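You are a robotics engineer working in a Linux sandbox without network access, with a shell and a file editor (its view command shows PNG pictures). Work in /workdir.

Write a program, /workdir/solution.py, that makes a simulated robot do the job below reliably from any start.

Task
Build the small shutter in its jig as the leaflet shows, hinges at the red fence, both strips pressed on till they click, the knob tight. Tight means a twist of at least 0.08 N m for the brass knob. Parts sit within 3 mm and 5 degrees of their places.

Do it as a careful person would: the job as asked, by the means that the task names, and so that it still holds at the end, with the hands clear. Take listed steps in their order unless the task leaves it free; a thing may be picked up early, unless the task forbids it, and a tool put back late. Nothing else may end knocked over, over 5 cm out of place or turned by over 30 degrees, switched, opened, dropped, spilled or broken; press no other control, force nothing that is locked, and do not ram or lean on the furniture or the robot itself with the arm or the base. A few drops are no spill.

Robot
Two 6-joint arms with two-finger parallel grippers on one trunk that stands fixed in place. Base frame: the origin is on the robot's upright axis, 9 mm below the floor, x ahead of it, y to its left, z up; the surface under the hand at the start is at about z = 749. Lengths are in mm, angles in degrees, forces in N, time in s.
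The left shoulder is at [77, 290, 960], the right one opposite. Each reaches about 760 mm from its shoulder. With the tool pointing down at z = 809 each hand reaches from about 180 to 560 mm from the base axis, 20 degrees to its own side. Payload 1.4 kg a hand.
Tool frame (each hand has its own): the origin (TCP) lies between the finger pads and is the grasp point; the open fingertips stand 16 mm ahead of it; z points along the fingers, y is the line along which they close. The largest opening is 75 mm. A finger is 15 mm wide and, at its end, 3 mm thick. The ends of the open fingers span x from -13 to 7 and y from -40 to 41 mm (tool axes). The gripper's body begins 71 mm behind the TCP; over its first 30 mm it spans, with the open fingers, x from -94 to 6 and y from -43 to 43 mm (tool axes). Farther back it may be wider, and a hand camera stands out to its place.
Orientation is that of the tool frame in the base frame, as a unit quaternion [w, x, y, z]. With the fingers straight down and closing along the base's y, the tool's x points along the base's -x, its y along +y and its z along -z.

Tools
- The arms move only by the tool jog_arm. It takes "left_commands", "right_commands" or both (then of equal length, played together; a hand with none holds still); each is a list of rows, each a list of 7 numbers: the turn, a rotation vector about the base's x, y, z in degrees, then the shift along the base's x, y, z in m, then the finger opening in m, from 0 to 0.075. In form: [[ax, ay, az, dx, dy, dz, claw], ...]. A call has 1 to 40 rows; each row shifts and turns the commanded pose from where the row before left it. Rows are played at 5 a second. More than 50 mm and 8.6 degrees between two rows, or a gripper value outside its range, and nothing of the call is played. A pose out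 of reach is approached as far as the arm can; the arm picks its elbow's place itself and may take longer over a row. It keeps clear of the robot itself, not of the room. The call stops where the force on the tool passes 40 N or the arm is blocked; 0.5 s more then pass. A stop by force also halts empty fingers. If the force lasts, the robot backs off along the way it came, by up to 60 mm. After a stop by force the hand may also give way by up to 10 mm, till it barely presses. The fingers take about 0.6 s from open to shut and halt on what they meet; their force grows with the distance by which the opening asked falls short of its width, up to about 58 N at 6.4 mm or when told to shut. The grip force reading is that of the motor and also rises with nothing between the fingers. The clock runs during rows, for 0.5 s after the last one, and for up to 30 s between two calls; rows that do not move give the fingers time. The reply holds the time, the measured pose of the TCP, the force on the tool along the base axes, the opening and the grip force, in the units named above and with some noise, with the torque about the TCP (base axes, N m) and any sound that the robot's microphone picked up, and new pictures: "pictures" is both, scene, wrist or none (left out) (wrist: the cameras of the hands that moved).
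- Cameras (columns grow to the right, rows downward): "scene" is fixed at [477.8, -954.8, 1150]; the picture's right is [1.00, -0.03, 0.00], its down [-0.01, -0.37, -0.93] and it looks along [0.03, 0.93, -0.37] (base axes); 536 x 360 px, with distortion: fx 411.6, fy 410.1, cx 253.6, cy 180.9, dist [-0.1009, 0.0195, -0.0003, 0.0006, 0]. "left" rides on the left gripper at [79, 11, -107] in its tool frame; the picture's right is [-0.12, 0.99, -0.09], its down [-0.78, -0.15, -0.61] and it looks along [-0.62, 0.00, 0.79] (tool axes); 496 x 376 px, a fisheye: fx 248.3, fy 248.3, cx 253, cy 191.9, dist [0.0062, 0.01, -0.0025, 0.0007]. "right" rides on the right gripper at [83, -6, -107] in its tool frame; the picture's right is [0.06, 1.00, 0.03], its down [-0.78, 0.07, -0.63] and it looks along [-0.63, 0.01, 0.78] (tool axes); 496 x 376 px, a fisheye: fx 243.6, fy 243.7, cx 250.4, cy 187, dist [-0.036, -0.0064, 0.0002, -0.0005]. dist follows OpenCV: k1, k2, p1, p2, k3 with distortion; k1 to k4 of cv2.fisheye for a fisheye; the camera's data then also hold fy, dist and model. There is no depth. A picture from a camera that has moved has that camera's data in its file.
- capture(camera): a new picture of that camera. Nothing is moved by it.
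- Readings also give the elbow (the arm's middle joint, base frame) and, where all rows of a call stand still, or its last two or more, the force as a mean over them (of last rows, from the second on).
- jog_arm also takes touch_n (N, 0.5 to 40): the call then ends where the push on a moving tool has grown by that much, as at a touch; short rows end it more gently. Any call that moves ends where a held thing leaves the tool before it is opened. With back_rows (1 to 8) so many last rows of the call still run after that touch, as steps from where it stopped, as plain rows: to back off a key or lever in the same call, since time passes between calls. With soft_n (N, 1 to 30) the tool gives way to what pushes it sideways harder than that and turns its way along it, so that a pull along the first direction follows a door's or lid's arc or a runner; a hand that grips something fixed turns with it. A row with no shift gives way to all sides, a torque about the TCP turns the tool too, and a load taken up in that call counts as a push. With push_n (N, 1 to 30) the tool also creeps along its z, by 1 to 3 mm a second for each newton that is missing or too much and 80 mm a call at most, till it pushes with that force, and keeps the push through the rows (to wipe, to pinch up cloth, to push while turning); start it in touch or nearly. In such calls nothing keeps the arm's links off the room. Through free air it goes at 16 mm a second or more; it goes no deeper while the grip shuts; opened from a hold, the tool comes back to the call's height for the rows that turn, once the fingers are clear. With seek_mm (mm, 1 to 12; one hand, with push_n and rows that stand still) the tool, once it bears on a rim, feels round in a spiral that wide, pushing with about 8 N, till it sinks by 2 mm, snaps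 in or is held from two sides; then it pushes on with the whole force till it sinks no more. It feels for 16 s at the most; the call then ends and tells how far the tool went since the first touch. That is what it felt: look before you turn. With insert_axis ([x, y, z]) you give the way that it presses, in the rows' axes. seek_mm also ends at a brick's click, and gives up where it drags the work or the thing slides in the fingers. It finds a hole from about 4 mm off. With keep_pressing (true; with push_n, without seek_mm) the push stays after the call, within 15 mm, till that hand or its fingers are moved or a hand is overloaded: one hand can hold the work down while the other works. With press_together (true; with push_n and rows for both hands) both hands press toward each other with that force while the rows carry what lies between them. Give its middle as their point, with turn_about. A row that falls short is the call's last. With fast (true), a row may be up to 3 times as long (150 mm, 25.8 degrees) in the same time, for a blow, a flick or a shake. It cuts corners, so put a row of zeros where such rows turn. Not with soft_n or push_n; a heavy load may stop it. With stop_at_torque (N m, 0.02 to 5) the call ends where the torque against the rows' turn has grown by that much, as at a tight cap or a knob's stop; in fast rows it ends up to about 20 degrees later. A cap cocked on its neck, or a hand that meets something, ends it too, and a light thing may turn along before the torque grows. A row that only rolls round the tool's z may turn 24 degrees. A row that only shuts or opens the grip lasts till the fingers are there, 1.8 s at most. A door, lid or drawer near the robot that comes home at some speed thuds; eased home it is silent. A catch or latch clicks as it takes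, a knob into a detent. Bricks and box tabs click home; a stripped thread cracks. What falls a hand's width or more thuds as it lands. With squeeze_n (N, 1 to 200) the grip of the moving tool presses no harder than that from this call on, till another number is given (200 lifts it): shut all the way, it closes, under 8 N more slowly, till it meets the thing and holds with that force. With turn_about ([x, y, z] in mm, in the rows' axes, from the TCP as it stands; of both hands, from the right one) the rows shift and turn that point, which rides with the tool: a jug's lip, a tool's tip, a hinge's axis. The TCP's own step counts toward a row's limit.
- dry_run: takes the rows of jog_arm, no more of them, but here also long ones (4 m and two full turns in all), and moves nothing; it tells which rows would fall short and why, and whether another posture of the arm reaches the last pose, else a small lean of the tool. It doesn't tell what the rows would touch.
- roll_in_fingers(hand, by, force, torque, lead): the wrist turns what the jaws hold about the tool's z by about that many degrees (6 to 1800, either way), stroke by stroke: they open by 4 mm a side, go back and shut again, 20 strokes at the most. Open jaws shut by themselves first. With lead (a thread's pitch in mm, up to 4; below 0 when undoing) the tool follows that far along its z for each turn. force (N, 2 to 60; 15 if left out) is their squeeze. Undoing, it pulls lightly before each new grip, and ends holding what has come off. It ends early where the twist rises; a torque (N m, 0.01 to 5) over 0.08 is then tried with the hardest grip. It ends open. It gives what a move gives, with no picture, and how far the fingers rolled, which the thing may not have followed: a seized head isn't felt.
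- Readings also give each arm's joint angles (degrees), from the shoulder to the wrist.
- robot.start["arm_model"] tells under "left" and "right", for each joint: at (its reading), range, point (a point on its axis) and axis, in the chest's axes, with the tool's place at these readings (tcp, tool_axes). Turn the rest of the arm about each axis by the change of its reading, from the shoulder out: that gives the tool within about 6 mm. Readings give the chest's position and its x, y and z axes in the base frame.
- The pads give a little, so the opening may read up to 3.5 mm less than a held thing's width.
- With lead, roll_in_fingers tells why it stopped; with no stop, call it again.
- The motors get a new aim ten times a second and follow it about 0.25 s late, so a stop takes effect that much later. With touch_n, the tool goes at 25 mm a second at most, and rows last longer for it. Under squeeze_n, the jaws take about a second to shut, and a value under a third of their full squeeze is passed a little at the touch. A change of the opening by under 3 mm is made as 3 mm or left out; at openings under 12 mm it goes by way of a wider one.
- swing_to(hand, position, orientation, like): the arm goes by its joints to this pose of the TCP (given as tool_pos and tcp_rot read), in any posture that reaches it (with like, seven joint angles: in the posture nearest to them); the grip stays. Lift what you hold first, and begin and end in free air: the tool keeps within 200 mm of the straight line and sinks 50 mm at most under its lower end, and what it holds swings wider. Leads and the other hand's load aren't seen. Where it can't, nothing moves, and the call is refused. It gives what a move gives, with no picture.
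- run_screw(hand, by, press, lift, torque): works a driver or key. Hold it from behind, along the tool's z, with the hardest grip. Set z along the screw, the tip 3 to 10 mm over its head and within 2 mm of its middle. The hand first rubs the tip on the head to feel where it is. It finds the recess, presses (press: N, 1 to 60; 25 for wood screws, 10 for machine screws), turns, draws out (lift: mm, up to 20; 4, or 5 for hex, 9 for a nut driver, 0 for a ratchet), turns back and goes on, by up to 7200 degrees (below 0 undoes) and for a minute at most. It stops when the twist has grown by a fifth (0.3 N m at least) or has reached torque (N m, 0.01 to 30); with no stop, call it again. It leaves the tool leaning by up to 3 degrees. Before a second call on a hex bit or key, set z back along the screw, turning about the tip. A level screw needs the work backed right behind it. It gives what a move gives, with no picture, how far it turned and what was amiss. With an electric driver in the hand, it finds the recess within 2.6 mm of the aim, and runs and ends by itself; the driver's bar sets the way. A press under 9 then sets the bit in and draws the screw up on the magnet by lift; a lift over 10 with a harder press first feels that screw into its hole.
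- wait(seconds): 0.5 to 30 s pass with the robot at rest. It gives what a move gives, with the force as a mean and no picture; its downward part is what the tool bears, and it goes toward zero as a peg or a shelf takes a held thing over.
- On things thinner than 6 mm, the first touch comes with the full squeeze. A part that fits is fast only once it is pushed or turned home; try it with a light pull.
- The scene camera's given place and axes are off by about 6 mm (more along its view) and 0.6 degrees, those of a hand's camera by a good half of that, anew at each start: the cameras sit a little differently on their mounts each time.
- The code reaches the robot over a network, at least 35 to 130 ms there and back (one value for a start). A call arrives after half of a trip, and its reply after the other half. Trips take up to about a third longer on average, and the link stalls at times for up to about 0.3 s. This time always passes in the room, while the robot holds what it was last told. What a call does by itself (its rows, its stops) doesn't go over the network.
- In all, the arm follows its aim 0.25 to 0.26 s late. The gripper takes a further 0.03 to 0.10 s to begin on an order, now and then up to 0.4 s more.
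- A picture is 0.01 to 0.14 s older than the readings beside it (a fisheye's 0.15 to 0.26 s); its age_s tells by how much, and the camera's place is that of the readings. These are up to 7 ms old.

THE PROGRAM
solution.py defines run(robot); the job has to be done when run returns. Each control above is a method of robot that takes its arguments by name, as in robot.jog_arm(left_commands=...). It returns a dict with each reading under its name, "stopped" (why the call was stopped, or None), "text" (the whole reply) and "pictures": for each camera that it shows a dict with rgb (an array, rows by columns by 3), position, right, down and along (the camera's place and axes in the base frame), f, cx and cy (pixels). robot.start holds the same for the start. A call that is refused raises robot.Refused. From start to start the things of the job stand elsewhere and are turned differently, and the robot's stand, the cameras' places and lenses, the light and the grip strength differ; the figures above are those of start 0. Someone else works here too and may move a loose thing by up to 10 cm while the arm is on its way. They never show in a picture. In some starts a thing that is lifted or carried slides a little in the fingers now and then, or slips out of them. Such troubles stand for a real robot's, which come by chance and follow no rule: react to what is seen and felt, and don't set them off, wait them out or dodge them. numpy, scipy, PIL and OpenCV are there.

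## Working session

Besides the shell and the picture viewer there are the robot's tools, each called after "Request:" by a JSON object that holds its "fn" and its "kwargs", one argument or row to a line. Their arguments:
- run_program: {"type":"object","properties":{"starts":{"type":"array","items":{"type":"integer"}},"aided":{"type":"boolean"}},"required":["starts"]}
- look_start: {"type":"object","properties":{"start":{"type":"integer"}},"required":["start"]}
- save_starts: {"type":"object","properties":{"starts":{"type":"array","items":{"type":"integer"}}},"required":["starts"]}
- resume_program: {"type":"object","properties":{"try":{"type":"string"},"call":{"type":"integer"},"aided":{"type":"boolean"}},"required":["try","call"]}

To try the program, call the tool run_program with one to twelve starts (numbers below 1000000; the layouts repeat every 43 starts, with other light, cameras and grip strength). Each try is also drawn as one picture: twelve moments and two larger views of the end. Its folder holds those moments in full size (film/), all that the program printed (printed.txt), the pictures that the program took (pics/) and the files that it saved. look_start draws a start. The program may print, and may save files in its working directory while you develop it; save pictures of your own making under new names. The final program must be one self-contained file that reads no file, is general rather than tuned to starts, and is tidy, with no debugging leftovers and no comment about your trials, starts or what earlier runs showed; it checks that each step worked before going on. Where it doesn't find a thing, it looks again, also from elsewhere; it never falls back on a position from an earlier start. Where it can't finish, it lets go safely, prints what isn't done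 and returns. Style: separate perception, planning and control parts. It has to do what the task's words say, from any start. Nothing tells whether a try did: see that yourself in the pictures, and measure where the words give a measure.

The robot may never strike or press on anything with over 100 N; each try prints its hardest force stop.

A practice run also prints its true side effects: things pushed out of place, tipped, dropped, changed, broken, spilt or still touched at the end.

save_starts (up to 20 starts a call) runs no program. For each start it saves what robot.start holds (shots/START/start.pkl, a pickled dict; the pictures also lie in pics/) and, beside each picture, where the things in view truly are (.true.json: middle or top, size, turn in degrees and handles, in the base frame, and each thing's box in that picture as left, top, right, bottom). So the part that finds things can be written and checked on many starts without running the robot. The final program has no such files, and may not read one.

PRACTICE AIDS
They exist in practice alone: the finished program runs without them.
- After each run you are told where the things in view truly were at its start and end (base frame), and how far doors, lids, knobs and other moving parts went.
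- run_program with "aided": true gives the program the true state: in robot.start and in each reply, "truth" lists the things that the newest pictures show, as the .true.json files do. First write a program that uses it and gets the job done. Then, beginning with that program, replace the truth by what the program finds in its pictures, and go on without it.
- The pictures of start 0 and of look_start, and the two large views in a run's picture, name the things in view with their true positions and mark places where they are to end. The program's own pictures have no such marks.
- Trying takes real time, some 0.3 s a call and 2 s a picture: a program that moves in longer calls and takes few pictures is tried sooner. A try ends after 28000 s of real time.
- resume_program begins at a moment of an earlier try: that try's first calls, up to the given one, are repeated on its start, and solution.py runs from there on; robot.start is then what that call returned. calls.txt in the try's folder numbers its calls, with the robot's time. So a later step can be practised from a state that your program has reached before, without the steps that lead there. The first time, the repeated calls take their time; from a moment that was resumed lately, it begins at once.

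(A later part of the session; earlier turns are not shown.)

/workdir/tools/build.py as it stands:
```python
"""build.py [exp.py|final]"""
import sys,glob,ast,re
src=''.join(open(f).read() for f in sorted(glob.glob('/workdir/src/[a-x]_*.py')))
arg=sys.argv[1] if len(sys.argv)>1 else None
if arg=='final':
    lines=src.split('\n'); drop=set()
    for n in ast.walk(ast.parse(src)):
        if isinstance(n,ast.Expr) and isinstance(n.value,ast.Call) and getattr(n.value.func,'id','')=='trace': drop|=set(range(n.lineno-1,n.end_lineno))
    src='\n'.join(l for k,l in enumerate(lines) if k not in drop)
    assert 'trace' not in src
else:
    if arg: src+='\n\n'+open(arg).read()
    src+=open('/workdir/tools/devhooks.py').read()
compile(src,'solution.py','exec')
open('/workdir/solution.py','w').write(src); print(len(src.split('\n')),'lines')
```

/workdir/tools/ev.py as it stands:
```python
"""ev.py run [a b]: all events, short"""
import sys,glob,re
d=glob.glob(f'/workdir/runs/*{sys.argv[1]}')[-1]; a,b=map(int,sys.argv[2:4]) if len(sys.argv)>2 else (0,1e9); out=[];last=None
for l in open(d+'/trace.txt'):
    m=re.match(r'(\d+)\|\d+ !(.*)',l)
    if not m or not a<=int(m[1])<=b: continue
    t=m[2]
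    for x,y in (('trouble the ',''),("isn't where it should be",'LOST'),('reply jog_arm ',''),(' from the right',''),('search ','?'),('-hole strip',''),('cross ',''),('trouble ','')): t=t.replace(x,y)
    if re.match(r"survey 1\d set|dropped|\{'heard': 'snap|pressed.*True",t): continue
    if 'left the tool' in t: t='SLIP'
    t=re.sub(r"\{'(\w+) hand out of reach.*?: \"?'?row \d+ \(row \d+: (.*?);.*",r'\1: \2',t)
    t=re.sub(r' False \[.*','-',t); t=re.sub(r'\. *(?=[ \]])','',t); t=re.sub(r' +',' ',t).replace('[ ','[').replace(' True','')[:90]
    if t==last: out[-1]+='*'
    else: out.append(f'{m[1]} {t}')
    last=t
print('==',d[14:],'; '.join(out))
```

Request:
{"fn": "run_program", "kwargs": {
  "starts": [33,34,35,36,37,39,42,0,3,9,12,20],
  "aided": true
}}

```text
start 33: the program ran to its end; ended at 1752 s after 791 calls; force stops 0; side effects: none; picture: runs/048_start33/film.png
truly, at the start (base frame, mm): hinged stile middle [435.0, -421.0, 752.0], turned -11.0 degrees; studded stile middle [366.0, -516.0, 757.0], turned 1.0 degrees; cross rail middle [529.0, 129.0, 741.0], turned -3.0 degrees; cross rail middle [676.0, 52.0, 741.0], turned -92.0 degrees; louver slat middle [419.0, 265.0, 754.0], turned -100.0 degrees; louver slat middle [413.0, 235.0, 754.0], turned -100.0 degrees; louver slat middle [408.0, 204.0, 754.0], turned -100.0 degrees; louver slat middle [402.0, 174.0, 754.0], turned -100.0 degrees; louver slat middle [397.0, 144.0, 754.0], turned -100.0 degrees; louver slat middle [391.0, 113.0, 754.0], turned -100.0 degrees; louver slat middle [386.0, 83.0, 754.0], turned -100.0 degrees; louver slat middle [380.0, 53.0, 754.0], turned -100.0 degrees; two-hole strip middle [425.0, -600.0, 749.0], turned -5.0 degrees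; three-hole strip middle [429.0, -658.0, 749.0], turned -2.0 degrees; brass knob middle [581.0, -330.0, 747.0], turned 80.0 degrees; slat rack middle [400.0, 159.0, 742.0], turned -100.0 degrees
truly, at the end (base frame, mm): hinged stile middle [520.0, -218.0, 762.0], turned -99.0 degrees; studded stile middle [352.0, -190.0, 767.0], turned -99.0 degrees; cross rail middle [457.0, -63.0, 765.0], turned 81.0 degrees; cross rail middle [413.0, -344.0, 765.0], turned 81.0 degrees; louver slat middle [443.0, -161.0, 759.0], turned -99.0 degrees; louver slat middle [452.0, -104.0, 759.0], turned -99.0 degrees; louver slat middle [446.0, -132.0, 759.0], turned -99.0 degrees; louver slat middle [437.0, -189.0, 759.0], turned -99.0 degrees; louver slat middle [433.0, -218.0, 759.0], turned 81.0 degrees; louver slat middle [429.0, -246.0, 759.0], turned 81.0 degrees; louver slat middle [424.0, -275.0, 759.0], turned -99.0 degrees; louver slat middle [419.0, -303.0, 759.0], turned -99.0 degrees; two-hole strip middle [517.0, -217.0, 777.0], turned 81.0 degrees; three-hole strip middle [352.0, -190.0, 777.0], turned 81.0 degrees; brass knob middle [352.0, -190.0, 794.0], turned -6.0 degrees; strip rest middle [427.0, -628.0, 740.0], turned -93.0 degrees
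The shutter is built.
calls 791 pics 236 cpu 135

start 34: the program ran to its end; ended at 4084 s after 1677 calls; force stops 0; side effects: shutter knob on the floor; picture: runs/048_start34/film.png
truly, at the start (base frame, mm): hinged stile middle [257.0, -439.0, 761.0], turned 168.0 degrees; studded stile middle [262.0, -380.0, 766.0], turned 166.0 degrees; cross rail middle [585.0, 64.0, 750.0], turned -5.0 degrees; cross rail middle [526.0, 240.0, 750.0], turned -8.0 degrees; louver slat middle [348.0, 305.0, 763.0], turned -83.0 degrees; louver slat middle [352.0, 275.0, 763.0], turned -83.0 degrees; louver slat middle [356.0, 246.0, 763.0], turned -83.0 degrees; louver slat middle [369.0, 217.0, 763.0], turned -83.0 degrees; louver slat middle [364.0, 186.0, 763.0], turned -83.0 degrees; louver slat middle [367.0, 156.0, 763.0], turned -83.0 degrees; louver slat middle [371.0, 126.0, 763.0], turned -83.0 degrees; louver slat middle [375.0, 97.0, 763.0], turned -83.0 degrees; two-hole strip middle [324.0, -533.0, 759.0], turned 1.0 degrees; three-hole strip middle [324.0, -601.0, 759.0], turned -173.0 degrees; brass knob middle [422.0, -357.0, 756.0], turned 99.0 degrees; slat rack middle [362.0, 201.0, 751.0], turned -83.0 degrees
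truly, at the end (base frame, mm): hinged stile middle [408.0, -175.0, 770.0], turned -104.0 degrees; studded stile middle [248.0, -133.0, 775.0], turned -104.0 degrees; cross rail middle [291.0, -287.0, 774.0], turned 76.0 degrees; cross rail middle [361.0, -20.0, 774.0], turned -104.0 degrees; louver slat middle [350.0, -58.0, 768.0], turned -104.0 degrees; louver slat middle [344.0, -85.0, 768.0], turned -104.0 degrees; louver slat middle [336.0, -112.0, 768.0], turned -104.0 degrees; louver slat middle [330.0, -140.0, 768.0], turned -104.0 degrees; louver slat middle [316.0, -194.0, 768.0], turned -104.0 degrees; louver slat middle [322.0, -167.0, 768.0], turned -104.0 degrees; louver slat middle [308.0, -221.0, 768.0], turned -104.0 degrees; louver slat middle [302.0, -249.0, 768.0], turned -104.0 degrees; two-hole strip middle [405.0, -174.0, 785.0], turned 76.0 degrees; three-hole strip middle [248.0, -133.0, 785.0], turned -104.0 degrees; strip rest middle [324.0, -565.0, 749.0], turned -90.0 degrees; slat rack middle [361.0, 204.0, 751.0], turned -83.0 degrees
Giving up: too many tries at one step.
Not done: knob.
calls 1677 pics 715 cpu 891

start 35: the program ran to its end; ended at 2392 s after 961 calls; force stops 0; side effects: none; picture: runs/048_start35/film.png
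truly, at the start (base frame, mm): hinged stile middle [577.0, -253.0, 762.0], turned 3.0 degrees; studded stile middle [547.0, -375.0, 767.0], turned 12.0 degrees; cross rail middle [694.0, 231.0, 752.0], turned -166.0 degrees; cross rail middle [648.0, 32.0, 752.0], turned -5.0 degrees; louver slat middle [454.0, 339.0, 764.0], turned -81.0 degrees; louver slat middle [459.0, 310.0, 764.0], turned -81.0 degrees; louver slat middle [464.0, 281.0, 764.0], turned -81.0 degrees; louver slat middle [469.0, 252.0, 764.0], turned -81.0 degrees; louver slat middle [473.0, 223.0, 764.0], turned -81.0 degrees; louver slat middle [478.0, 194.0, 764.0], turned -81.0 degrees; louver slat middle [483.0, 165.0, 764.0], turned -81.0 degrees; louver slat middle [488.0, 136.0, 764.0], turned -81.0 degrees; two-hole strip middle [590.0, -525.0, 761.0], turned -149.0 degrees; three-hole strip middle [559.0, -467.0, 761.0], turned 23.0 degrees; brass knob middle [689.0, -168.0, 758.0], turned -19.0 degrees; slat rack middle [471.0, 238.0, 753.0], turned -81.0 degrees
truly, at the end (base frame, mm): hinged stile middle [600.0, -74.0, 772.0], turned -88.0 degrees; studded stile middle [437.0, -80.0, 776.0], turned -88.0 degrees; cross rail middle [512.0, 58.0, 775.0], turned -88.0 degrees; cross rail middle [522.0, -212.0, 775.0], turned 92.0 degrees; louver slat middle [512.0, 19.0, 769.0], turned -88.0 degrees; louver slat middle [513.0, -8.0, 769.0], turned -88.0 degrees; louver slat middle [514.0, -36.0, 769.0], turned -88.0 degrees; louver slat middle [515.0, -63.0, 769.0], turned -88.0 degrees; louver slat middle [516.0, -90.0, 769.0], turned -88.0 degrees; louver slat middle [517.0, -118.0, 769.0], turned -88.0 degrees; louver slat middle [518.0, -145.0, 769.0], turned -88.0 degrees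; louver slat middle [520.0, -173.0, 769.0], turned -88.0 degrees; two-hole strip middle [596.0, -74.0, 786.0], turned -88.0 degrees; three-hole strip middle [437.0, -80.0, 786.0], turned 92.0 degrees; brass knob middle [437.0, -80.0, 803.0], turned 92.0 degrees; strip rest middle [573.0, -494.0, 751.0], turned -67.0 degrees
The shutter is built.
calls 961 pics 290 cpu 458

start 36: the program ran to its end; ended at 1928 s after 848 calls; force stops 0; side effects: none; picture: runs/048_start36/film.png
truly, at the start (base frame, mm): hinged stile middle [489.0, -337.0, 765.0], turned -178.0 degrees; studded stile middle [491.0, -255.0, 770.0], turned -169.0 degrees; cross rail middle [596.0, 351.0, 755.0], turned -26.0 degrees; cross rail middle [709.0, 214.0, 755.0], turned -94.0 degrees; louver slat middle [458.0, 441.0, 768.0], turned -92.0 degrees; louver slat middle [457.0, 411.0, 768.0], turned -92.0 degrees; louver slat middle [456.0, 381.0, 768.0], turned -92.0 degrees; louver slat middle [455.0, 352.0, 768.0], turned -92.0 degrees; louver slat middle [454.0, 322.0, 768.0], turned -92.0 degrees; louver slat middle [453.0, 292.0, 768.0], turned -92.0 degrees; louver slat middle [453.0, 262.0, 768.0], turned -92.0 degrees; louver slat middle [452.0, 232.0, 768.0], turned -92.0 degrees; two-hole strip middle [502.0, -481.0, 763.0], turned 171.0 degrees; three-hole strip middle [492.0, -419.0, 763.0], turned 170.0 degrees; brass knob middle [636.0, -164.0, 761.0], turned -34.0 degrees; slat rack middle [455.0, 337.0, 756.0], turned -92.0 degrees
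truly, at the end (base frame, mm): hinged stile middle [594.0, -40.0, 775.0], turned -93.0 degrees; studded stile middle [429.0, -30.0, 780.0], turned -93.0 degrees; cross rail middle [518.0, 103.0, 778.0], turned -93.0 degrees; cross rail middle [502.0, -172.0, 778.0], turned -94.0 degrees; louver slat middle [505.0, -132.0, 773.0], turned -93.0 degrees; louver slat middle [506.0, -104.0, 773.0], turned -93.0 degrees; louver slat middle [508.0, -76.0, 773.0], turned -93.0 degrees; louver slat middle [510.0, -49.0, 773.0], turned -93.0 degrees; louver slat middle [513.0, 7.0, 773.0], turned -93.0 degrees; louver slat middle [516.0, 63.0, 773.0], turned -93.0 degrees; louver slat middle [514.0, 35.0, 773.0], turned -93.0 degrees; louver slat middle [512.0, -21.0, 773.0], turned -93.0 degrees; two-hole strip middle [591.0, -40.0, 790.0], turned -93.0 degrees; three-hole strip middle [429.0, -30.0, 790.0], turned -93.0 degrees; brass knob middle [429.0, -30.0, 807.0], turned -112.0 degrees; slat rack middle [455.0, 341.0, 756.0], turned -92.0 degrees
The shutter is built.
calls 848 pics 243 cpu 157

start 37: the program ran to its end; ended at 1808 s after 831 calls; force stops 0; side effects: none; picture: runs/048_start37/film.png
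truly, at the start (base frame, mm): hinged stile middle [487.0, -484.0, 760.0], turned -158.0 degrees; studded stile middle [446.0, -210.0, 765.0], turned 31.0 degrees; cross rail middle [467.0, 354.0, 750.0], turned 32.0 degrees; cross rail middle [529.0, 461.0, 750.0], turned 16.0 degrees; louver slat middle [252.0, 467.0, 762.0], turned -67.0 degrees; louver slat middle [263.0, 440.0, 762.0], turned -67.0 degrees; louver slat middle [275.0, 412.0, 762.0], turned -67.0 degrees; louver slat middle [286.0, 385.0, 762.0], turned -67.0 degrees; louver slat middle [298.0, 358.0, 762.0], turned -67.0 degrees; louver slat middle [310.0, 331.0, 762.0], turned -67.0 degrees; louver slat middle [321.0, 304.0, 762.0], turned -67.0 degrees; louver slat middle [338.0, 279.0, 762.0], turned -66.0 degrees; two-hole strip middle [482.0, -298.0, 759.0], turned 22.0 degrees; three-hole strip middle [495.0, -354.0, 759.0], turned -158.0 degrees; brass knob middle [566.0, -86.0, 755.0], turned 77.0 degrees; slat rack middle [292.0, 372.0, 751.0], turned -67.0 degrees
truly, at the end (base frame, mm): hinged stile middle [477.0, 48.0, 770.0], turned -80.0 degrees; studded stile middle [316.0, 20.0, 775.0], turned -80.0 degrees; cross rail middle [418.0, -100.0, 773.0], turned 100.0 degrees; cross rail middle [372.0, 168.0, 773.0], turned -80.0 degrees; louver slat middle [379.0, 130.0, 767.0], turned -80.0 degrees; louver slat middle [384.0, 102.0, 767.0], turned -80.0 degrees; louver slat middle [388.0, 75.0, 767.0], turned -80.0 degrees; louver slat middle [393.0, 48.0, 767.0], turned -80.0 degrees; louver slat middle [398.0, 21.0, 767.0], turned -80.0 degrees; louver slat middle [403.0, -7.0, 767.0], turned -80.0 degrees; louver slat middle [407.0, -34.0, 767.0], turned -80.0 degrees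; louver slat middle [412.0, -61.0, 767.0], turned -80.0 degrees; two-hole strip middle [474.0, 47.0, 784.0], turned 100.0 degrees; three-hole strip middle [316.0, 20.0, 784.0], turned -80.0 degrees; brass knob middle [316.0, 20.0, 801.0], turned 125.0 degrees; slat rack middle [291.0, 373.0, 751.0], turned -67.0 degrees
The shutter is built.
calls 831 pics 251 cpu 158

start 39: the program ran to its end; ended at 2252 s after 963 calls; force stops 0; side effects: none; picture: runs/048_start39/film.png
truly, at the start (base frame, mm): hinged stile middle [584.0, -182.0, 756.0], turned -156.0 degrees; studded stile middle [509.0, -271.0, 761.0], turned 20.0 degrees; cross rail middle [454.0, 368.0, 745.0], turned 0.0 degrees; cross rail middle [738.0, 302.0, 745.0], turned -41.0 degrees; louver slat middle [244.0, 417.0, 758.0], turned -63.0 degrees; louver slat middle [258.0, 389.0, 758.0], turned -63.0 degrees; louver slat middle [271.0, 362.0, 758.0], turned -63.0 degrees; louver slat middle [285.0, 335.0, 758.0], turned -63.0 degrees; louver slat middle [299.0, 307.0, 758.0], turned -63.0 degrees; louver slat middle [313.0, 280.0, 758.0], turned -63.0 degrees; louver slat middle [327.0, 252.0, 758.0], turned -63.0 degrees; louver slat middle [340.0, 225.0, 758.0], turned -63.0 degrees; two-hole strip middle [529.0, -372.0, 754.0], turned 10.0 degrees; three-hole strip middle [548.0, -439.0, 754.0], turned 1.0 degrees; brass knob middle [624.0, -74.0, 751.0], turned -95.0 degrees; slat rack middle [292.0, 321.0, 746.0], turned -63.0 degrees
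truly, at the end (base frame, mm): hinged stile middle [523.0, 4.0, 765.0], turned -76.0 degrees; studded stile middle [359.0, -37.0, 771.0], turned -76.0 degrees; cross rail middle [404.0, 120.0, 769.0], turned -76.0 degrees; cross rail middle [474.0, -154.0, 769.0], turned -76.0 degrees; louver slat middle [456.0, -86.0, 763.0], turned 104.0 degrees; louver slat middle [413.0, 80.0, 763.0], turned -76.0 degrees; louver slat middle [449.0, -58.0, 763.0], turned 104.0 degrees; louver slat middle [421.0, 53.0, 763.0], turned -76.0 degrees; louver slat middle [428.0, 25.0, 763.0], turned -76.0 degrees; louver slat middle [435.0, -3.0, 763.0], turned -76.0 degrees; louver slat middle [442.0, -31.0, 763.0], turned -76.0 degrees; louver slat middle [463.0, -114.0, 763.0], turned -76.0 degrees; two-hole strip middle [520.0, 3.0, 781.0], turned 105.0 degrees; three-hole strip middle [359.0, -37.0, 781.0], turned 104.0 degrees; brass knob middle [359.0, -37.0, 798.0], turned 80.0 degrees; slat rack middle [291.0, 322.0, 746.0], turned -63.0 degrees
The shutter is built.
calls 963 pics 317 cpu 284

start 42: the program ran to its end; ended at 1818 s after 841 calls; force stops 0; side effects: none; picture: runs/048_start42/film.png
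truly, at the start (base frame, mm): hinged stile middle [424.0, -124.0, 761.0], turned 2.0 degrees; studded stile middle [455.0, -202.0, 765.0], turned 11.0 degrees; cross rail middle [383.0, 421.0, 750.0], turned 15.0 degrees; cross rail middle [505.0, 380.0, 750.0], turned -18.0 degrees; louver slat middle [201.0, 522.0, 763.0], turned -73.0 degrees; louver slat middle [215.0, 494.0, 763.0], turned -73.0 degrees; louver slat middle [223.0, 466.0, 763.0], turned -73.0 degrees; louver slat middle [232.0, 438.0, 763.0], turned -73.0 degrees; louver slat middle [240.0, 409.0, 763.0], turned -73.0 degrees; louver slat middle [249.0, 381.0, 763.0], turned -73.0 degrees; louver slat middle [257.0, 352.0, 763.0], turned -73.0 degrees; louver slat middle [266.0, 324.0, 763.0], turned -73.0 degrees; two-hole strip middle [479.0, -344.0, 759.0], turned -162.0 degrees; three-hole strip middle [459.0, -286.0, 759.0], turned 19.0 degrees; brass knob middle [593.0, 53.0, 756.0], turned -95.0 degrees; slat rack middle [236.0, 423.0, 751.0], turned -73.0 degrees
truly, at the end (base frame, mm): hinged stile middle [467.0, 102.0, 770.0], turned -79.0 degrees; studded stile middle [306.0, 72.0, 775.0], turned -79.0 degrees; cross rail middle [359.0, 221.0, 773.0], turned 101.0 degrees; cross rail middle [411.0, -48.0, 773.0], turned -79.0 degrees; louver slat middle [402.0, -8.0, 768.0], turned -79.0 degrees; louver slat middle [397.0, 19.0, 768.0], turned -79.0 degrees; louver slat middle [392.0, 46.0, 768.0], turned -79.0 degrees; louver slat middle [387.0, 74.0, 768.0], turned -79.0 degrees; louver slat middle [377.0, 128.0, 768.0], turned -79.0 degrees; louver slat middle [372.0, 155.0, 768.0], turned -79.0 degrees; louver slat middle [366.0, 183.0, 768.0], turned -79.0 degrees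; louver slat middle [382.0, 101.0, 768.0], turned -79.0 degrees; two-hole strip middle [463.0, 102.0, 785.0], turned -79.0 degrees; three-hole strip middle [306.0, 72.0, 785.0], turned 101.0 degrees; brass knob middle [306.0, 72.0, 801.0], turned 63.0 degrees; slat rack middle [235.0, 428.0, 751.0], turned -74.0 degrees
The shutter is built.
calls 841 pics 250 cpu 146

start 0: the program ran to its end; ended at 1850 s after 822 calls; force stops 0; side effects: none; picture: runs/048_start0/film.png
truly, at the start (base frame, mm): hinged stile middle [452.0, -217.0, 766.0], turned 15.0 degrees; studded stile middle [525.0, -274.0, 771.0], turned 17.0 degrees; cross rail middle [399.0, 507.0, 756.0], turned 117.0 degrees; cross rail middle [598.0, 373.0, 756.0], turned 50.0 degrees; louver slat middle [307.0, 419.0, 768.0], turned -82.0 degrees; louver slat middle [311.0, 390.0, 768.0], turned -82.0 degrees; louver slat middle [315.0, 361.0, 768.0], turned -82.0 degrees; louver slat middle [320.0, 332.0, 768.0], turned -82.0 degrees; louver slat middle [324.0, 303.0, 768.0], turned -82.0 degrees; louver slat middle [328.0, 274.0, 768.0], turned -82.0 degrees; louver slat middle [333.0, 246.0, 768.0], turned -82.0 degrees; louver slat middle [337.0, 217.0, 768.0], turned -82.0 degrees; two-hole strip middle [508.0, -460.0, 765.0], turned -180.0 degrees; three-hole strip middle [502.0, -386.0, 765.0], turned 7.0 degrees; brass knob middle [632.0, -160.0, 761.0], turned 42.0 degrees; strip rest middle [504.0, -422.0, 755.0], turned -86.0 degrees
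truly, at the end (base frame, mm): hinged stile middle [520.0, 10.0, 775.0], turned -84.0 degrees; studded stile middle [360.0, -5.0, 780.0], turned -85.0 degrees; cross rail middle [426.0, 136.0, 779.0], turned 95.0 degrees; cross rail middle [451.0, -131.0, 779.0], turned 95.0 degrees; louver slat middle [429.0, 98.0, 773.0], turned -85.0 degrees; louver slat middle [439.0, -11.0, 773.0], turned -85.0 degrees; louver slat middle [432.0, 71.0, 773.0], turned -85.0 degrees; louver slat middle [434.0, 43.0, 773.0], turned -85.0 degrees; louver slat middle [437.0, 16.0, 773.0], turned -85.0 degrees; louver slat middle [442.0, -38.0, 773.0], turned -85.0 degrees; louver slat middle [445.0, -65.0, 773.0], turned -85.0 degrees; louver slat middle [447.0, -93.0, 773.0], turned -85.0 degrees; two-hole strip middle [517.0, 9.0, 790.0], turned -85.0 degrees; three-hole strip middle [360.0, -5.0, 790.0], turned 95.0 degrees; brass knob middle [360.0, -5.0, 806.0], turned -44.0 degrees; slat rack middle [321.0, 323.0, 757.0], turned -81.0 degrees
The shutter is built.
calls 822 pics 254 cpu 149

start 3: the program ran to its end; ended at 2373 s after 995 calls; force stops 0; side effects: none; picture: runs/048_start3/film.png
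truly, at the start (base frame, mm): hinged stile middle [498.0, -204.0, 748.0], turned 2.0 degrees; studded stile middle [496.0, -265.0, 753.0], turned 0.0 degrees; cross rail middle [524.0, 266.0, 738.0], turned 5.0 degrees; cross rail middle [641.0, 420.0, 738.0], turned -50.0 degrees; louver slat middle [382.0, 427.0, 750.0], turned -83.0 degrees; louver slat middle [386.0, 397.0, 750.0], turned -83.0 degrees; louver slat middle [390.0, 366.0, 750.0], turned -83.0 degrees; louver slat middle [393.0, 336.0, 750.0], turned -83.0 degrees; louver slat middle [397.0, 306.0, 750.0], turned -83.0 degrees; louver slat middle [400.0, 276.0, 750.0], turned -83.0 degrees; louver slat middle [404.0, 246.0, 750.0], turned -83.0 degrees; louver slat middle [408.0, 216.0, 750.0], turned -83.0 degrees; two-hole strip middle [589.0, -418.0, 746.0], turned 167.0 degrees; three-hole strip middle [563.0, -473.0, 746.0], turned -12.0 degrees; brass knob middle [587.0, -92.0, 743.0], turned -37.0 degrees; slat rack middle [395.0, 321.0, 738.0], turned -83.0 degrees
truly, at the end (base frame, mm): hinged stile middle [526.0, -21.0, 758.0], turned -89.0 degrees; studded stile middle [360.0, -24.0, 763.0], turned -89.0 degrees; cross rail middle [439.0, 117.0, 761.0], turned 90.0 degrees; cross rail middle [444.0, -162.0, 761.0], turned -89.0 degrees; louver slat middle [443.0, -93.0, 755.0], turned -89.0 degrees; louver slat middle [441.0, -36.0, 755.0], turned -89.0 degrees; louver slat middle [440.0, 20.0, 755.0], turned -89.0 degrees; louver slat middle [439.0, 77.0, 755.0], turned -89.0 degrees; louver slat middle [440.0, 48.0, 755.0], turned -89.0 degrees; louver slat middle [441.0, -8.0, 755.0], turned -89.0 degrees; louver slat middle [442.0, -65.0, 755.0], turned -89.0 degrees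; louver slat middle [443.0, -121.0, 755.0], turned -89.0 degrees; two-hole strip middle [523.0, -22.0, 773.0], turned -89.0 degrees; three-hole strip middle [360.0, -24.0, 773.0], turned 91.0 degrees; brass knob middle [360.0, -24.0, 790.0], turned -43.0 degrees; slat rack middle [394.0, 325.0, 738.0], turned -84.0 degrees
The shutter is built.
calls 995 pics 322 cpu 359

start 9: the program ran to its end; ended at 1486 s after 675 calls; force stops 0; side effects: none; picture: runs/048_start9/film.png
truly, at the start (base frame, mm): hinged stile middle [404.0, -416.0, 758.0], turned 177.0 degrees; studded stile middle [357.0, -349.0, 763.0], turned -178.0 degrees; cross rail middle [503.0, 80.0, 747.0], turned 176.0 degrees; cross rail middle [543.0, 316.0, 747.0], turned 106.0 degrees; louver slat middle [266.0, 314.0, 760.0], turned -78.0 degrees; louver slat middle [272.0, 284.0, 760.0], turned -78.0 degrees; louver slat middle [278.0, 254.0, 760.0], turned -78.0 degrees; louver slat middle [284.0, 225.0, 760.0], turned -78.0 degrees; louver slat middle [290.0, 195.0, 760.0], turned -78.0 degrees; louver slat middle [297.0, 165.0, 760.0], turned -78.0 degrees; louver slat middle [303.0, 136.0, 760.0], turned -78.0 degrees; louver slat middle [309.0, 106.0, 760.0], turned -78.0 degrees; two-hole strip middle [391.0, -509.0, 757.0], turned 0.0 degrees; three-hole strip middle [401.0, -570.0, 757.0], turned 3.0 degrees; brass knob middle [583.0, -311.0, 753.0], turned 29.0 degrees; slat rack middle [287.0, 210.0, 748.0], turned -78.0 degrees
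truly, at the end (base frame, mm): hinged stile middle [456.0, -101.0, 768.0], turned -89.0 degrees; studded stile middle [289.0, -105.0, 772.0], turned -89.0 degrees; cross rail middle [374.0, -242.0, 771.0], turned 91.0 degrees; cross rail middle [368.0, 37.0, 771.0], turned 91.0 degrees; louver slat middle [368.0, -4.0, 765.0], turned -89.0 degrees; louver slat middle [369.0, -32.0, 765.0], turned -89.0 degrees; louver slat middle [370.0, -60.0, 765.0], turned -89.0 degrees; louver slat middle [370.0, -89.0, 765.0], turned -89.0 degrees; louver slat middle [371.0, -117.0, 765.0], turned 91.0 degrees; louver slat middle [371.0, -145.0, 765.0], turned -89.0 degrees; louver slat middle [372.0, -174.0, 765.0], turned -89.0 degrees; louver slat middle [373.0, -202.0, 765.0], turned -89.0 degrees; two-hole strip middle [453.0, -101.0, 782.0], turned 91.0 degrees; three-hole strip middle [289.0, -105.0, 782.0], turned 91.0 degrees; brass knob middle [289.0, -105.0, 799.0], turned -130.0 degrees; strip rest middle [394.0, -538.0, 747.0], turned -86.0 degrees
The shutter is built.
calls 675 pics 207 cpu 125

start 12: the program ran to its end; ended at 2132 s after 929 calls; force stops 0; side effects: none; picture: runs/048_start12/film.png
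truly, at the start (base frame, mm): hinged stile middle [530.0, -294.0, 766.0], turned 19.0 degrees; studded stile middle [542.0, -199.0, 771.0], turned 13.0 degrees; cross rail middle [519.0, 281.0, 755.0], turned 10.0 degrees; cross rail middle [605.0, 244.0, 755.0], turned 6.0 degrees; louver slat middle [380.0, 456.0, 768.0], turned -80.0 degrees; louver slat middle [385.0, 425.0, 768.0], turned -80.0 degrees; louver slat middle [390.0, 395.0, 768.0], turned -80.0 degrees; louver slat middle [395.0, 365.0, 768.0], turned -80.0 degrees; louver slat middle [401.0, 335.0, 768.0], turned -80.0 degrees; louver slat middle [406.0, 305.0, 768.0], turned -80.0 degrees; louver slat middle [411.0, 276.0, 768.0], turned -80.0 degrees; louver slat middle [416.0, 247.0, 762.0], turned -80.0 degrees; two-hole strip middle [683.0, -416.0, 764.0], turned -155.0 degrees; three-hole strip middle [663.0, -362.0, 764.0], turned -153.0 degrees; brass knob middle [672.0, 66.0, 761.0], turned -75.0 degrees; slat rack middle [390.0, 381.0, 756.0], turned -80.0 degrees
truly, at the end (base frame, mm): hinged stile middle [571.0, 10.0, 776.0], turned -81.0 degrees; studded stile middle [405.0, -16.0, 781.0], turned -81.0 degrees; cross rail middle [464.0, 136.0, 779.0], turned -81.0 degrees; cross rail middle [508.0, -142.0, 779.0], turned 99.0 degrees; louver slat middle [497.0, -74.0, 773.0], turned -81.0 degrees; louver slat middle [484.0, 11.0, 773.0], turned -81.0 degrees; louver slat middle [475.0, 68.0, 773.0], turned -81.0 degrees; louver slat middle [470.0, 96.0, 773.0], turned -81.0 degrees; louver slat middle [479.0, 39.0, 773.0], turned -81.0 degrees; louver slat middle [488.0, -17.0, 773.0], turned -81.0 degrees; louver slat middle [493.0, -45.0, 773.0], turned -81.0 degrees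; louver slat middle [501.0, -102.0, 773.0], turned -81.0 degrees; two-hole strip middle [568.0, 10.0, 791.0], turned 99.0 degrees; three-hole strip middle [405.0, -16.0, 791.0], turned -81.0 degrees; brass knob middle [405.0, -16.0, 808.0], turned 72.0 degrees; slat rack middle [390.0, 382.0, 756.0], turned -80.0 degrees
The shutter is built.
calls 929 pics 276 cpu 160

start 20: the program ran to its end; ended at 1669 s after 728 calls; force stops 0; side effects: none; picture: runs/048_start20/film.png
truly, at the start (base frame, mm): hinged stile middle [410.0, -247.0, 748.0], turned 4.0 degrees; studded stile middle [442.0, -177.0, 753.0], turned -1.0 degrees; cross rail middle [480.0, 379.0, 738.0], turned -14.0 degrees; cross rail middle [642.0, 446.0, 738.0], turned 42.0 degrees; louver slat middle [317.0, 532.0, 750.0], turned -83.0 degrees; louver slat middle [320.0, 502.0, 750.0], turned -83.0 degrees; louver slat middle [324.0, 472.0, 750.0], turned -83.0 degrees; louver slat middle [328.0, 442.0, 750.0], turned -83.0 degrees; louver slat middle [326.0, 411.0, 750.0], turned -82.0 degrees; louver slat middle [336.0, 382.0, 750.0], turned -83.0 degrees; louver slat middle [339.0, 353.0, 750.0], turned -83.0 degrees; louver slat middle [343.0, 323.0, 750.0], turned -83.0 degrees; two-hole strip middle [512.0, -345.0, 747.0], turned -6.0 degrees; three-hole strip middle [516.0, -404.0, 747.0], turned 173.0 degrees; brass knob middle [532.0, -68.0, 743.0], turned 150.0 degrees; slat rack middle [330.0, 427.0, 738.0], turned -83.0 degrees
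truly, at the end (base frame, mm): hinged stile middle [478.0, 67.0, 758.0], turned -87.0 degrees; studded stile middle [313.0, 58.0, 763.0], turned -87.0 degrees; cross rail middle [386.0, 200.0, 761.0], turned -87.0 degrees; cross rail middle [402.0, -76.0, 761.0], turned 93.0 degrees; louver slat middle [399.0, -36.0, 755.0], turned -87.0 degrees; louver slat middle [398.0, -8.0, 755.0], turned -87.0 degrees; louver slat middle [389.0, 161.0, 755.0], turned -87.0 degrees; louver slat middle [391.0, 105.0, 755.0], turned -87.0 degrees; louver slat middle [390.0, 133.0, 755.0], turned -87.0 degrees; louver slat middle [393.0, 76.0, 755.0], turned -87.0 degrees; louver slat middle [396.0, 20.0, 755.0], turned -87.0 degrees; louver slat middle [394.0, 48.0, 755.0], turned -87.0 degrees; two-hole strip middle [475.0, 66.0, 772.0], turned 93.0 degrees; three-hole strip middle [313.0, 58.0, 772.0], turned -87.0 degrees; brass knob middle [313.0, 58.0, 789.0], turned 168.0 degrees; slat rack middle [330.0, 427.0, 738.0], turned -83.0 degrees
The shutter is built.
calls 728 pics 219 cpu 132
```

```bash
cd /workdir && ls && python3 tools/ev.py 048_start34 2>&1 | tail -60
```

```text
camerr.pkl
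data
exp
layouts.pkl
pics
runs
shots
solution.py
src
src_old1
src_old2
start0
tools
view
== 048_start34 36 drawn out hinged stile 0.69 98.20; 40 DROP hinged stile [361 -378 875]; 49 ?hinged stile 4 [342 -384 790] [0.13 -0.93 0.34]; 55 ?hinged stile 7 [369 -381 787] [0.13 -0.94 0.32]; 55 neighbour studded stile [592 503 363 210]; 55 neighbour knob [0 0 28 14]; 105 drawn out studded stile 0.00 91.65; 166 DROP rail [570 92 799]; 175 ?rail 4 [572 61 753] [-0 -0 1]; 181 ?rail 7 [572 61 753] [-0 0 1]; 248 slat 4 didn't go in; 551 DROP two [369 -468 844]; 560 ?two 4 [336 -490 757] [-0.04 -0.01 1]; 566 ?two 7 [336 -490 756] [-0.05 -0.01 1]; 566 neighbour rest [292 165 35 9]; 633 three didn't go in; 676 DROP knob [386 -320 854]; 685 ?knob 4 [468 -427 758] [-0 0 1]; 691 ?knob 7 [471 -430 758] [0 -0 -1]; 698 dragged [-6.66 17.03 -0] [-18.54 24.66 -10.59] [2.2, -0.8, -0.6]; 707 ?knob 4 [471 -416 758] [0 0 1]; 714 ?knob 7 [471 -416 759] [-0 -0 -1]; 716 knob LOST; 725 ?knob 4 [469 -416 758] [-0 -0 1]; 731 ?knob 7 [471 -417 759] [-0 0 -1]; 738 dragged [-10.75 -15.95 -0] [-25.19 -17.7 -10.05] [2.1, 0.2, -0.4]; 747 ?knob 4-; 754 ?knob 7 [470 -425 759] [0 0 1]; 809 SLIP; 809 knob LOST; 810 {'heard': 'thud, thud, thud'}; 819 ?knob 4-; 825 ?knob 7-; 831 ?knob 10-; 837 ?knob 13-; 853 ?knob 21-; 859 ?knob 24-; 859 knob wasn't found; 867 ?knob 4-; 873 ?knob 7-; 879 ?knob 10-; 885 ?knob 13-; 901 ?knob 21-; 907 ?knob 24-; 907 knob wasn't found; 915 ?knob 4-; 921 ?knob 7-; 927 ?knob 10-; 933 ?knob 13-; 949 ?knob 21-; 955 ?knob 24-; 955 knob wasn't found; 963 ?knob 4-; 969 ?knob 7-; 975 ?knob 10-; 991 ?knob 18-; 997 ?knob 21-; 997 knob wasn't found; 1005 ?knob 4-; 1011 ?knob 7-; 1017 ?knob 10-; 1023 ?knob 13-; 1039 ?knob 21-; 1045 ?knob 24-; 1045 knob wasn't found; 1053 ?knob 4-; 1059 ?knob 7-; 1065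 ?knob 10-; 1071 ?knob 13-; 1087 ?knob 21-; 1093 ?knob 24-; 1093 knob wasn't found; 1101 ?knob 4-; 1107 ?knob 7-; 1113 ?knob 10-; 1119 ?knob 13-; 1135 ?knob 21-; 1141 ?knob 24-; 1141 knob wasn't found; 1149 ?knob 4-; 1155 ?knob 7-; 1161 ?knob 10-; 1167 ?knob 13-; 1183 ?knob 21-; 1189 ?knob 24-; 1189 knob wasn't found; 1197 ?knob 4-; 1203 ?knob 7-; 1209 ?knob 10-; 1215 ?knob 13-; 1231 ?knob 21-; 1237 ?knob 24-; 1237 knob wasn't found; 1245 ?knob 4-; 1251 ?knob 7-; 1257 ?knob 10-; 1263 ?knob 13-; 1279 ?knob 21-; 1285 ?knob 24-; 1285 knob wasn't found; 1294 ?knob 4-; 1300 ?knob 7-; 1306 ?knob 10-; 1312 ?knob 13-; 1328 ?knob 21-; 1334 ?knob 24-; 1334 knob wasn't found; 1342 ?knob 4-; 1348 ?knob 7-; 1354 ?knob 10-; 1360 ?knob 13-; 1376 ?knob 21-; 1382 ?knob 24-; 1382 knob wasn't found; 1390 ?knob 4-; 1396 ?knob 7-; 1402 ?knob 10-; 1408 ?knob 13-; 1424 ?knob 21-; 1430 ?knob 24-; 1430 knob wasn't found; 1438 ?knob 4-; 1444 ?knob 7-; 1450 ?knob 10-; 1456 ?knob 13-; 1472 ?knob 21-; 1478 ?knob 24-; 1478 knob wasn't found; 1486 ?knob 4-; 1492 ?knob 7-; 1498 ?knob 10-; 1504 ?knob 13-; 1520 ?knob 21-; 1527 ?knob 24-; 1527 knob wasn't found; 1535 ?knob 4-; 1541 ?knob 7-; 1547 ?knob 10-; 1553 ?knob 13-; 1569 ?knob 21-; 1575 ?knob 24-; 1575 knob wasn't found; 1583 ?knob 4-; 1589 ?knob 7-; 1595 ?knob 10-; 1601 ?knob 13-; 1617 ?knob 21-; 1623 ?knob 24-; 1623 knob wasn't found; 1631 ?knob 4-; 1637 ?knob 7-; 1643 ?knob 10-; 1649 ?knob 13-; 1665 ?knob 21-; 1671 ?knob 24-; 1671 knob wasn't found
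```

```bash
cd /workdir && python3 tools/lint.py && wc solution.py && wc src/*
```

```text
2925 lines
widths Counter({115: 62, 120: 47, 125: 6})
comment 21 # Geometry: poses, the arms' kinematics and the shapes of things
comment 232 # The kit at its nominal size. Long parts lie along their x. The jig's y points to the red fence.
comment 379 # Perception: pictures, one filter for the places of things and the errors of the arms, and finding things
comment 636 # ---- the filter
comment 708 # ---- what a picture should show
comment 795 # ---- fitting it to the picture
comment 1358 # Planning: free ways, places to look from, grasps, and how a part gets to its seat
comment 1364 # The bench's front part and the window at its left end, in the frame of the jig, which is screwed to the bench.
comment 2107 # Control: moving soft arms with sticky joints
comment 2272 # The job: getting to know the bench, then part after part
unused def run
big outline 50
  2924  17898 154628 solution.py
   375   2135  16819 src/a_geometry.py
   530   3165  27866 src/b_perception.py
   454   3183  27346 src/c_finder.py
   177   1064   9328 src/d_planning.py
   574   4052  33518 src/e_transfer.py
   169   1138   9309 src/f_control.py
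   149    683   7116 src/g_survey.py
   361   1858  17973 src/h_handling.py
   168    852   8301 src/i_job.py
  2957  18130 157576 total
```

```bash
cd /workdir && d=$(ls -d runs/048_start34*) && echo $d && ls $d && awk -F'|' '$1>=745 && $1<=812' $d/trace.txt | cut -c1-220 | head -80
```

```text
runs/048_start34
calls.txt
film
film.png
log.pkl
pics
printed.txt
solution.py
trace.txt
747|1636 guess 10 knob [ 359. -337.   32.] 32/44 knob [ 292. -321.   29.] 31/47 knob [ 468. -432.   13.] 20/40 knob [ 468. -432.   13.] 19/40
747|1636 through knob 27.24 48.00
747|1636 through knob 22.00 22.00
747|1636 guess 6 knob [ 360. -337.   32.] 48/70 knob [ 468. -432.   13.] 52/85 knob [ 468. -431.   13.] 50/84 knob [ 468. -431.   13.] 50/84
747|1636 guess 30 knob [ 470. -430.   13.] 41/56 knob [ 470. -430.   13.] 41/55 knob [ 359. -337.   32.] 32/44 knob [ 470. -430.   13.] 36/54
747|1636 through knob 27.24 48.00
747|1636 guess 6 knob [ 470. -430.   13.] 91/129 knob [ 470. -430.   13.] 90/130 knob [ 470. -430.   13.] 82/129 knob [ 470. -430.   13.] 70/109
747|1636 !search knob 4 False [ 467. -422.  746.] [0. 0. 1.]
754|1654 guess 9 knob [ 470. -425.   13.] 68/84 knob [ 470. -425.   13.] 66/85 knob [ 470. -425.   13.] 63/84 knob [ 470. -425.   13.] 63/84
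754|1654 !search knob 7 True [ 470. -425.  759.] [0. 0. 1.]
754|1654 moves [np.float64(2.1)]
754|1654 move knob 2.10 False right right False True
756|1657 sight knob [ 0.  0. 26. 23.] [ 470.5 -424.7  758.5]
756|1657 sight knob [ 0.  0. 26. 23.] [ 470.7 -424.7  758.5]
757|1661 settle right 89.00 [0.01 1.31 0.77] -0.10
758|1661 sight knob [ 0.  0. 24. 11.] [ 470.5 -425.2  758.5]
758|1661 sight knob [ 0.  0. 24. 17.] [ 471.7 -423.9  758.5]
759|1664 settle right 89.00 [-1.09  1.02 -0.22] -0.10
760|1666 settle right 89.00 [ 2.27 -0.66  0.36] -0.01
761|1669 settle right 89.00 [ 0.1   0.86 -0.14] -0.01
762|1672 down 1.46 [ 0.11 -0.15 -1.46  0.05 -0.16  0.03]
763|1673 gripped 16.30 26.59 [ 0.44  0.9  -2.25 -0.19 -0.11 -0.08]
764|1676 moves [np.float64(0.9), np.float64(0.9)]
764|1676 move knob 0.90 True right right False True
768|1686 sight knob [ 0.  0. 12.  8.] [ 239.5 -135.8  846.2]
768|1686 sight knob [ 0.  0. 12.  8.] [ 238.6 -135.4  846.6]
769|1689 settle right 129.00 [ 0.41 -2.23  0.22] 0.12
770|1691 settle right 129.00 [ 0.8  -0.27  0.62] -0.24
772|1691 sight knob [ 0.  0. 12.  7.] [ 237.  -134.6  821.5]
772|1691 sight knob [ 0.  0. 12.  6.] [ 237.  -134.6  821.6]
772|1691 lined 0.85 [0.29 0.79 0.48 0.29 0.79 0.48] [0.43 0.56 0.75 0.71 0.88 3.  ]
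777|1714 felt 130.00 3.35 [-5.7   0.85 -0.24] [-3.89 -1.97 -0.36] [-3.97 -1.02 -0.43]
778|1716 inserted [ 1.84 -4.04  3.84  1.84 -4.04  3.84]
779|1719 inserted [ 1.8  -3.99  3.69  1.8  -3.99  3.69]
782|1721 sight knob [ 0.  0. 12.  8.] [ 231.5 -133.9  813.1]
782|1721 sight knob [ 0.  0. 12.  6.] [ 232.  -134.   812.3]
782|1721 in knob right [ 1.  -5.   3.9  1.  -5.   3.9]
782|1721 inserted [ 0.96 -5.04  3.86  0.96 -5.04  3.86]
787|1727 sight knob [ 0.  0. 26. 19.] [ 236.1 -134.2  809.2]
787|1727 sight knob [ 0.  0. 22. 20.] [ 233.1 -134.5  810.9]
787|1727 sits knob [ 0.  0. 26. 19.] [ 0.2 -0.2 -0.   0.2 -0.2 -0. ]
791|1738 settle left 71.00 [ 0.33 -0.18  1.42] 0.10
792|1741 settle left 73.00 [-0.51  0.09 -0.97] -0.03
801|1757 settle left 73.00 [ 1.19  0.71 -0.06] 0.14
805|1764 stroke []
808|1774 settle left 73.00 [-0.68  0.68 -1.65] -0.22
809|1777 !reply jog_arm {'stopped': 'stopped in row 3 (left hand): the held thing left the tool; the commanded pose is now the measured one', 'stopped in row 3 (left hand)': 'the held thing left the tool; the commanded p
809|1777 stopped left stopped in row 3 (left hand): the held thing left the tool; the commanded pose is now the measured one {}
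809|1777 !trouble the knob isn't where it should be
810|1778 !reply jog_arm {'heard': 'thud, thud, thud'}
```

```bash
cd /workdir && cat src/i_job.py
```

```text
class Job:
    """Works through the leaflet. After any trouble it goes on from what is then known about the bench."""
    MOVES_PER_PART = 30

    def __init__(self, robot):
        self.robot, self.scene = robot, Scene(robot.start)
        self.arms = {hand: Arm(robot, self.scene, hand) for hand in HANDS}
        self.survey = Survey(self.scene, self.arms, robot.start)
        self.handling = Handling(self.scene, self.arms, self.survey)
        self.steps = leaflet_steps(self.scene)
        self.seats = [seat for step in self.steps for seat in step]
        self.moves_left = self.misses = self.misses_at_grasp = self.passes = 0
        self.fallen, self.presses = [], []

    def build(self):
        self.survey.find_kit()
        for step in self.steps:
            self.misses, self.moves_left = 0, self.MOVES_PER_PART * len(step)
            while not all(seat.done for seat in step):
                if self.moves_left <= 0:
                    raise Trouble('too many tries at one step')
                self.moves_left -= 1
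                self.attempt(self.advance, step)

    def attempt(self, action, *arguments):
        try:
            action(*arguments)
        except (Trouble, self.robot.Refused) as trouble:
            trace('!trouble', trouble)
            self.misses += 1
            for thing in self.scene.known():
                if thing is getattr(trouble, 'thing', None) or thing.held and thing.parent.gap < 1.5:
                    self.forget(thing)
            for arm in self.arms.values():
                if arm.opening == 0 and all(thing.parent is not arm.tool for thing in self.scene.things):
                    arm.grip(arm.tool.gap + 14)
            self.handling.back_off()

    def forget(self, thing):
        self.fallen += [thing] * thing.held
        self.scene.attach(thing, self.scene.table)
        thing.found = False
        for seat in self.seats:
            if seat.thing is thing:
                seat.thing, seat.fast = None, False

    def recover(self, thing, step):
        """Finds a thing again. It may have fallen into a seat, and stays there if that is one of this step's."""
        seats = [seat for seat in self.seats if seat.kind == thing.kind and not seat.thing]
        self.survey.search(thing, [thing.pose] + [self.scene.jig.pose @ seat.resting for seat in seats])
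        self.check_neighbours(thing)
        if thing.kind.endswith(('rail', 'slat', 'strip')) and thing.pose[2, 2] < 0:
            self.scene.relabel(thing, turn('x', 180))
        for seat, symmetry in itertools.product(seats, symmetries(thing.kind)):
            if seat in step and seat.holds(thing, thing.pose @ symmetry):
                self.scene.relabel(thing, symmetry)
                return self.handling.accept(thing, seat)

    def check_neighbours(self, thing):
        """Sees whether a thing that has fallen or was moved has pushed the loose things beside it."""
        body = Body(*thing.body())
        for other in self.scene.known():
            loose = other.parent is self.scene.table and other.kind not in ('jig', 'leaflet')
            if loose and other is not thing and body.room(Body(*other.body()), 25) < 25:
                match = self.handling.watch.check(other, self.survey.views[-7:])
                other.found = other.kind in FITTINGS or match.total < 30 or match.share > 0.4
                trace('!neighbour', other.kind, match.counts.round(), other.found)
        self.survey.resume()

    def in_the_way(self, thing):
        """Whether a loose thing lies in or on the jig."""
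        jig = self.scene.jig
        return (np.abs((inv(jig.pose) @ thing.pose)[:2, 3]) < jig.half[:2]).all()

    def advance(self, step):
        """Does the next thing that a step needs."""
        for thing in self.scene.things:
            if not thing.found:
                return self.recover(thing, step)
        for seat in step:
            if seat.thing and not seat.done:
                return self.handling.tighten(seat) if seat.kind == 'knob' else self.fasten(seat)
        seated = [seat.thing for seat in self.seats]
        pairs = [(thing, seat) for seat in step if not seat.thing
                 for thing in self.scene.all(seat.kind) if thing not in seated]
        knob = self.scene.all('knob')[0], self.seats[-1]
        held = [pair for pair in pairs + [knob] if pair[0].held]
        if knob not in pairs and held in ([], [knob]):
            transfer = Transfer(self.scene, *knob)
            move = (held or self.in_the_way(knob[0]) or not transfer.direct()) and transfer.by_stopover()
            if move:
                return self.make(move)
        regrasp, self.passes = held and self.misses - self.misses_at_grasp == 3, self.passes * bool(held)
        moves = [Transfer(self.scene, *pair, self.misses).best(regrasp, self.passes) for pair in held or pairs]
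        trace('moves', [round(m.cost, 1) if m else None for m in moves])
        if any(moves):
            return self.make(min(filter(None, moves), key=lambda move: (not self.in_the_way(move.thing), move.cost)))
        if held:
            raise Trouble('nowhere to put the %s' % held[0][0].kind)
        drags = [plan_drag(self.scene, thing, hand) for thing in dict(pairs) for hand in HANDS]
        if not any(drags):
            self.moves_left -= self.MOVES_PER_PART // 4
            raise Lost(pairs[self.misses % len(pairs)][0])
        drag = min(filter(None, drags), key=lambda plan: plan.cost)
        return self.handling.drag(drag.thing, drag)

    def fasten(self, seat):
        """Presses a strip on. One that won't click is put on anew, and the other way up if it has had a fall."""
        self.presses.append(seat)
        count = self.presses.count(seat) % 3
        if self.scene.clicked:
            seat.fast, self.scene.clicked = True, False
        elif count:
            self.handling.press(seat, (14, 19, 24) if count == 1 else (22, 28))
        else:
            self.scene.relabel(seat.thing, turn('x', 180 * (seat.thing in self.fallen)))
            seat.thing = None

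    def make(self, move):
        trace('move', move.thing.kind, move.cost, move.thing.held, move.take.hand, move.put.hand, bool(move.passing), move.seated)
        if move.passing or not move.thing.held:
            self.misses_at_grasp, self.handling.watch.places = self.misses, []
        if not move.thing.held:
            self.handling.take(move.thing, move.take)
        elif move.passing:
            self.handling.pass_on(move.thing, *move.passing)
            self.passes += 1
        elif move.seated:
            self.handling.insert(move.thing, move.put, move.seat)
        else:
            self.handling.set_down(move.thing, move.put)

    def inspect(self):
        """Takes a last look at the work. A part that isn't seen in its seat doesn't count."""
        scene, watch = self.scene, self.handling.watch
        things = [seat.thing for seat in self.seats if seat.thing]
        matches = dict.fromkeys(things, Match())
        for hand in HANDS * bool(things):
            if watch.post(hand, scene.jig, [scene.jig.pose @ shift(y=y) for y in (-STILE_Y, STILE_Y)]):
                seen = scene.track(self.arms[hand].look(), [scene.jig] + things)
                matches = {thing: match + seen[thing] for thing, match in matches.items()}
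            self.survey.park(hand)
        trace('inspected', ' '.join('%d/%d' % (m.seen, m.total) for m in matches.values()))
        for thing, match in matches.items():
            if match.total > (130 if 'stile' in thing.kind else 30) and match.share < 0.25:
                self.forget(thing)

    def finish(self):
        """Leaves the hands empty and clear of the work, and tells what isn't done."""
        for thing in self.scene.things:
            if thing.held:
                self.attempt(self.handling.abandon, thing)
        self.attempt(self.inspect)
        for hand in HANDS * 2:
            self.attempt(self.survey.park, hand)
        undone = [seat.name for seat in self.seats if not seat.done]
        print('Not done: %s.' % ', '.join(undone) if undone else 'The shutter is built.')


def run(robot):
    job = Job(robot)
    try:
        job.build()
    except (Trouble, robot.Refused) as trouble:
        print('Giving up: %s.' % trouble)
    job.finish()
```

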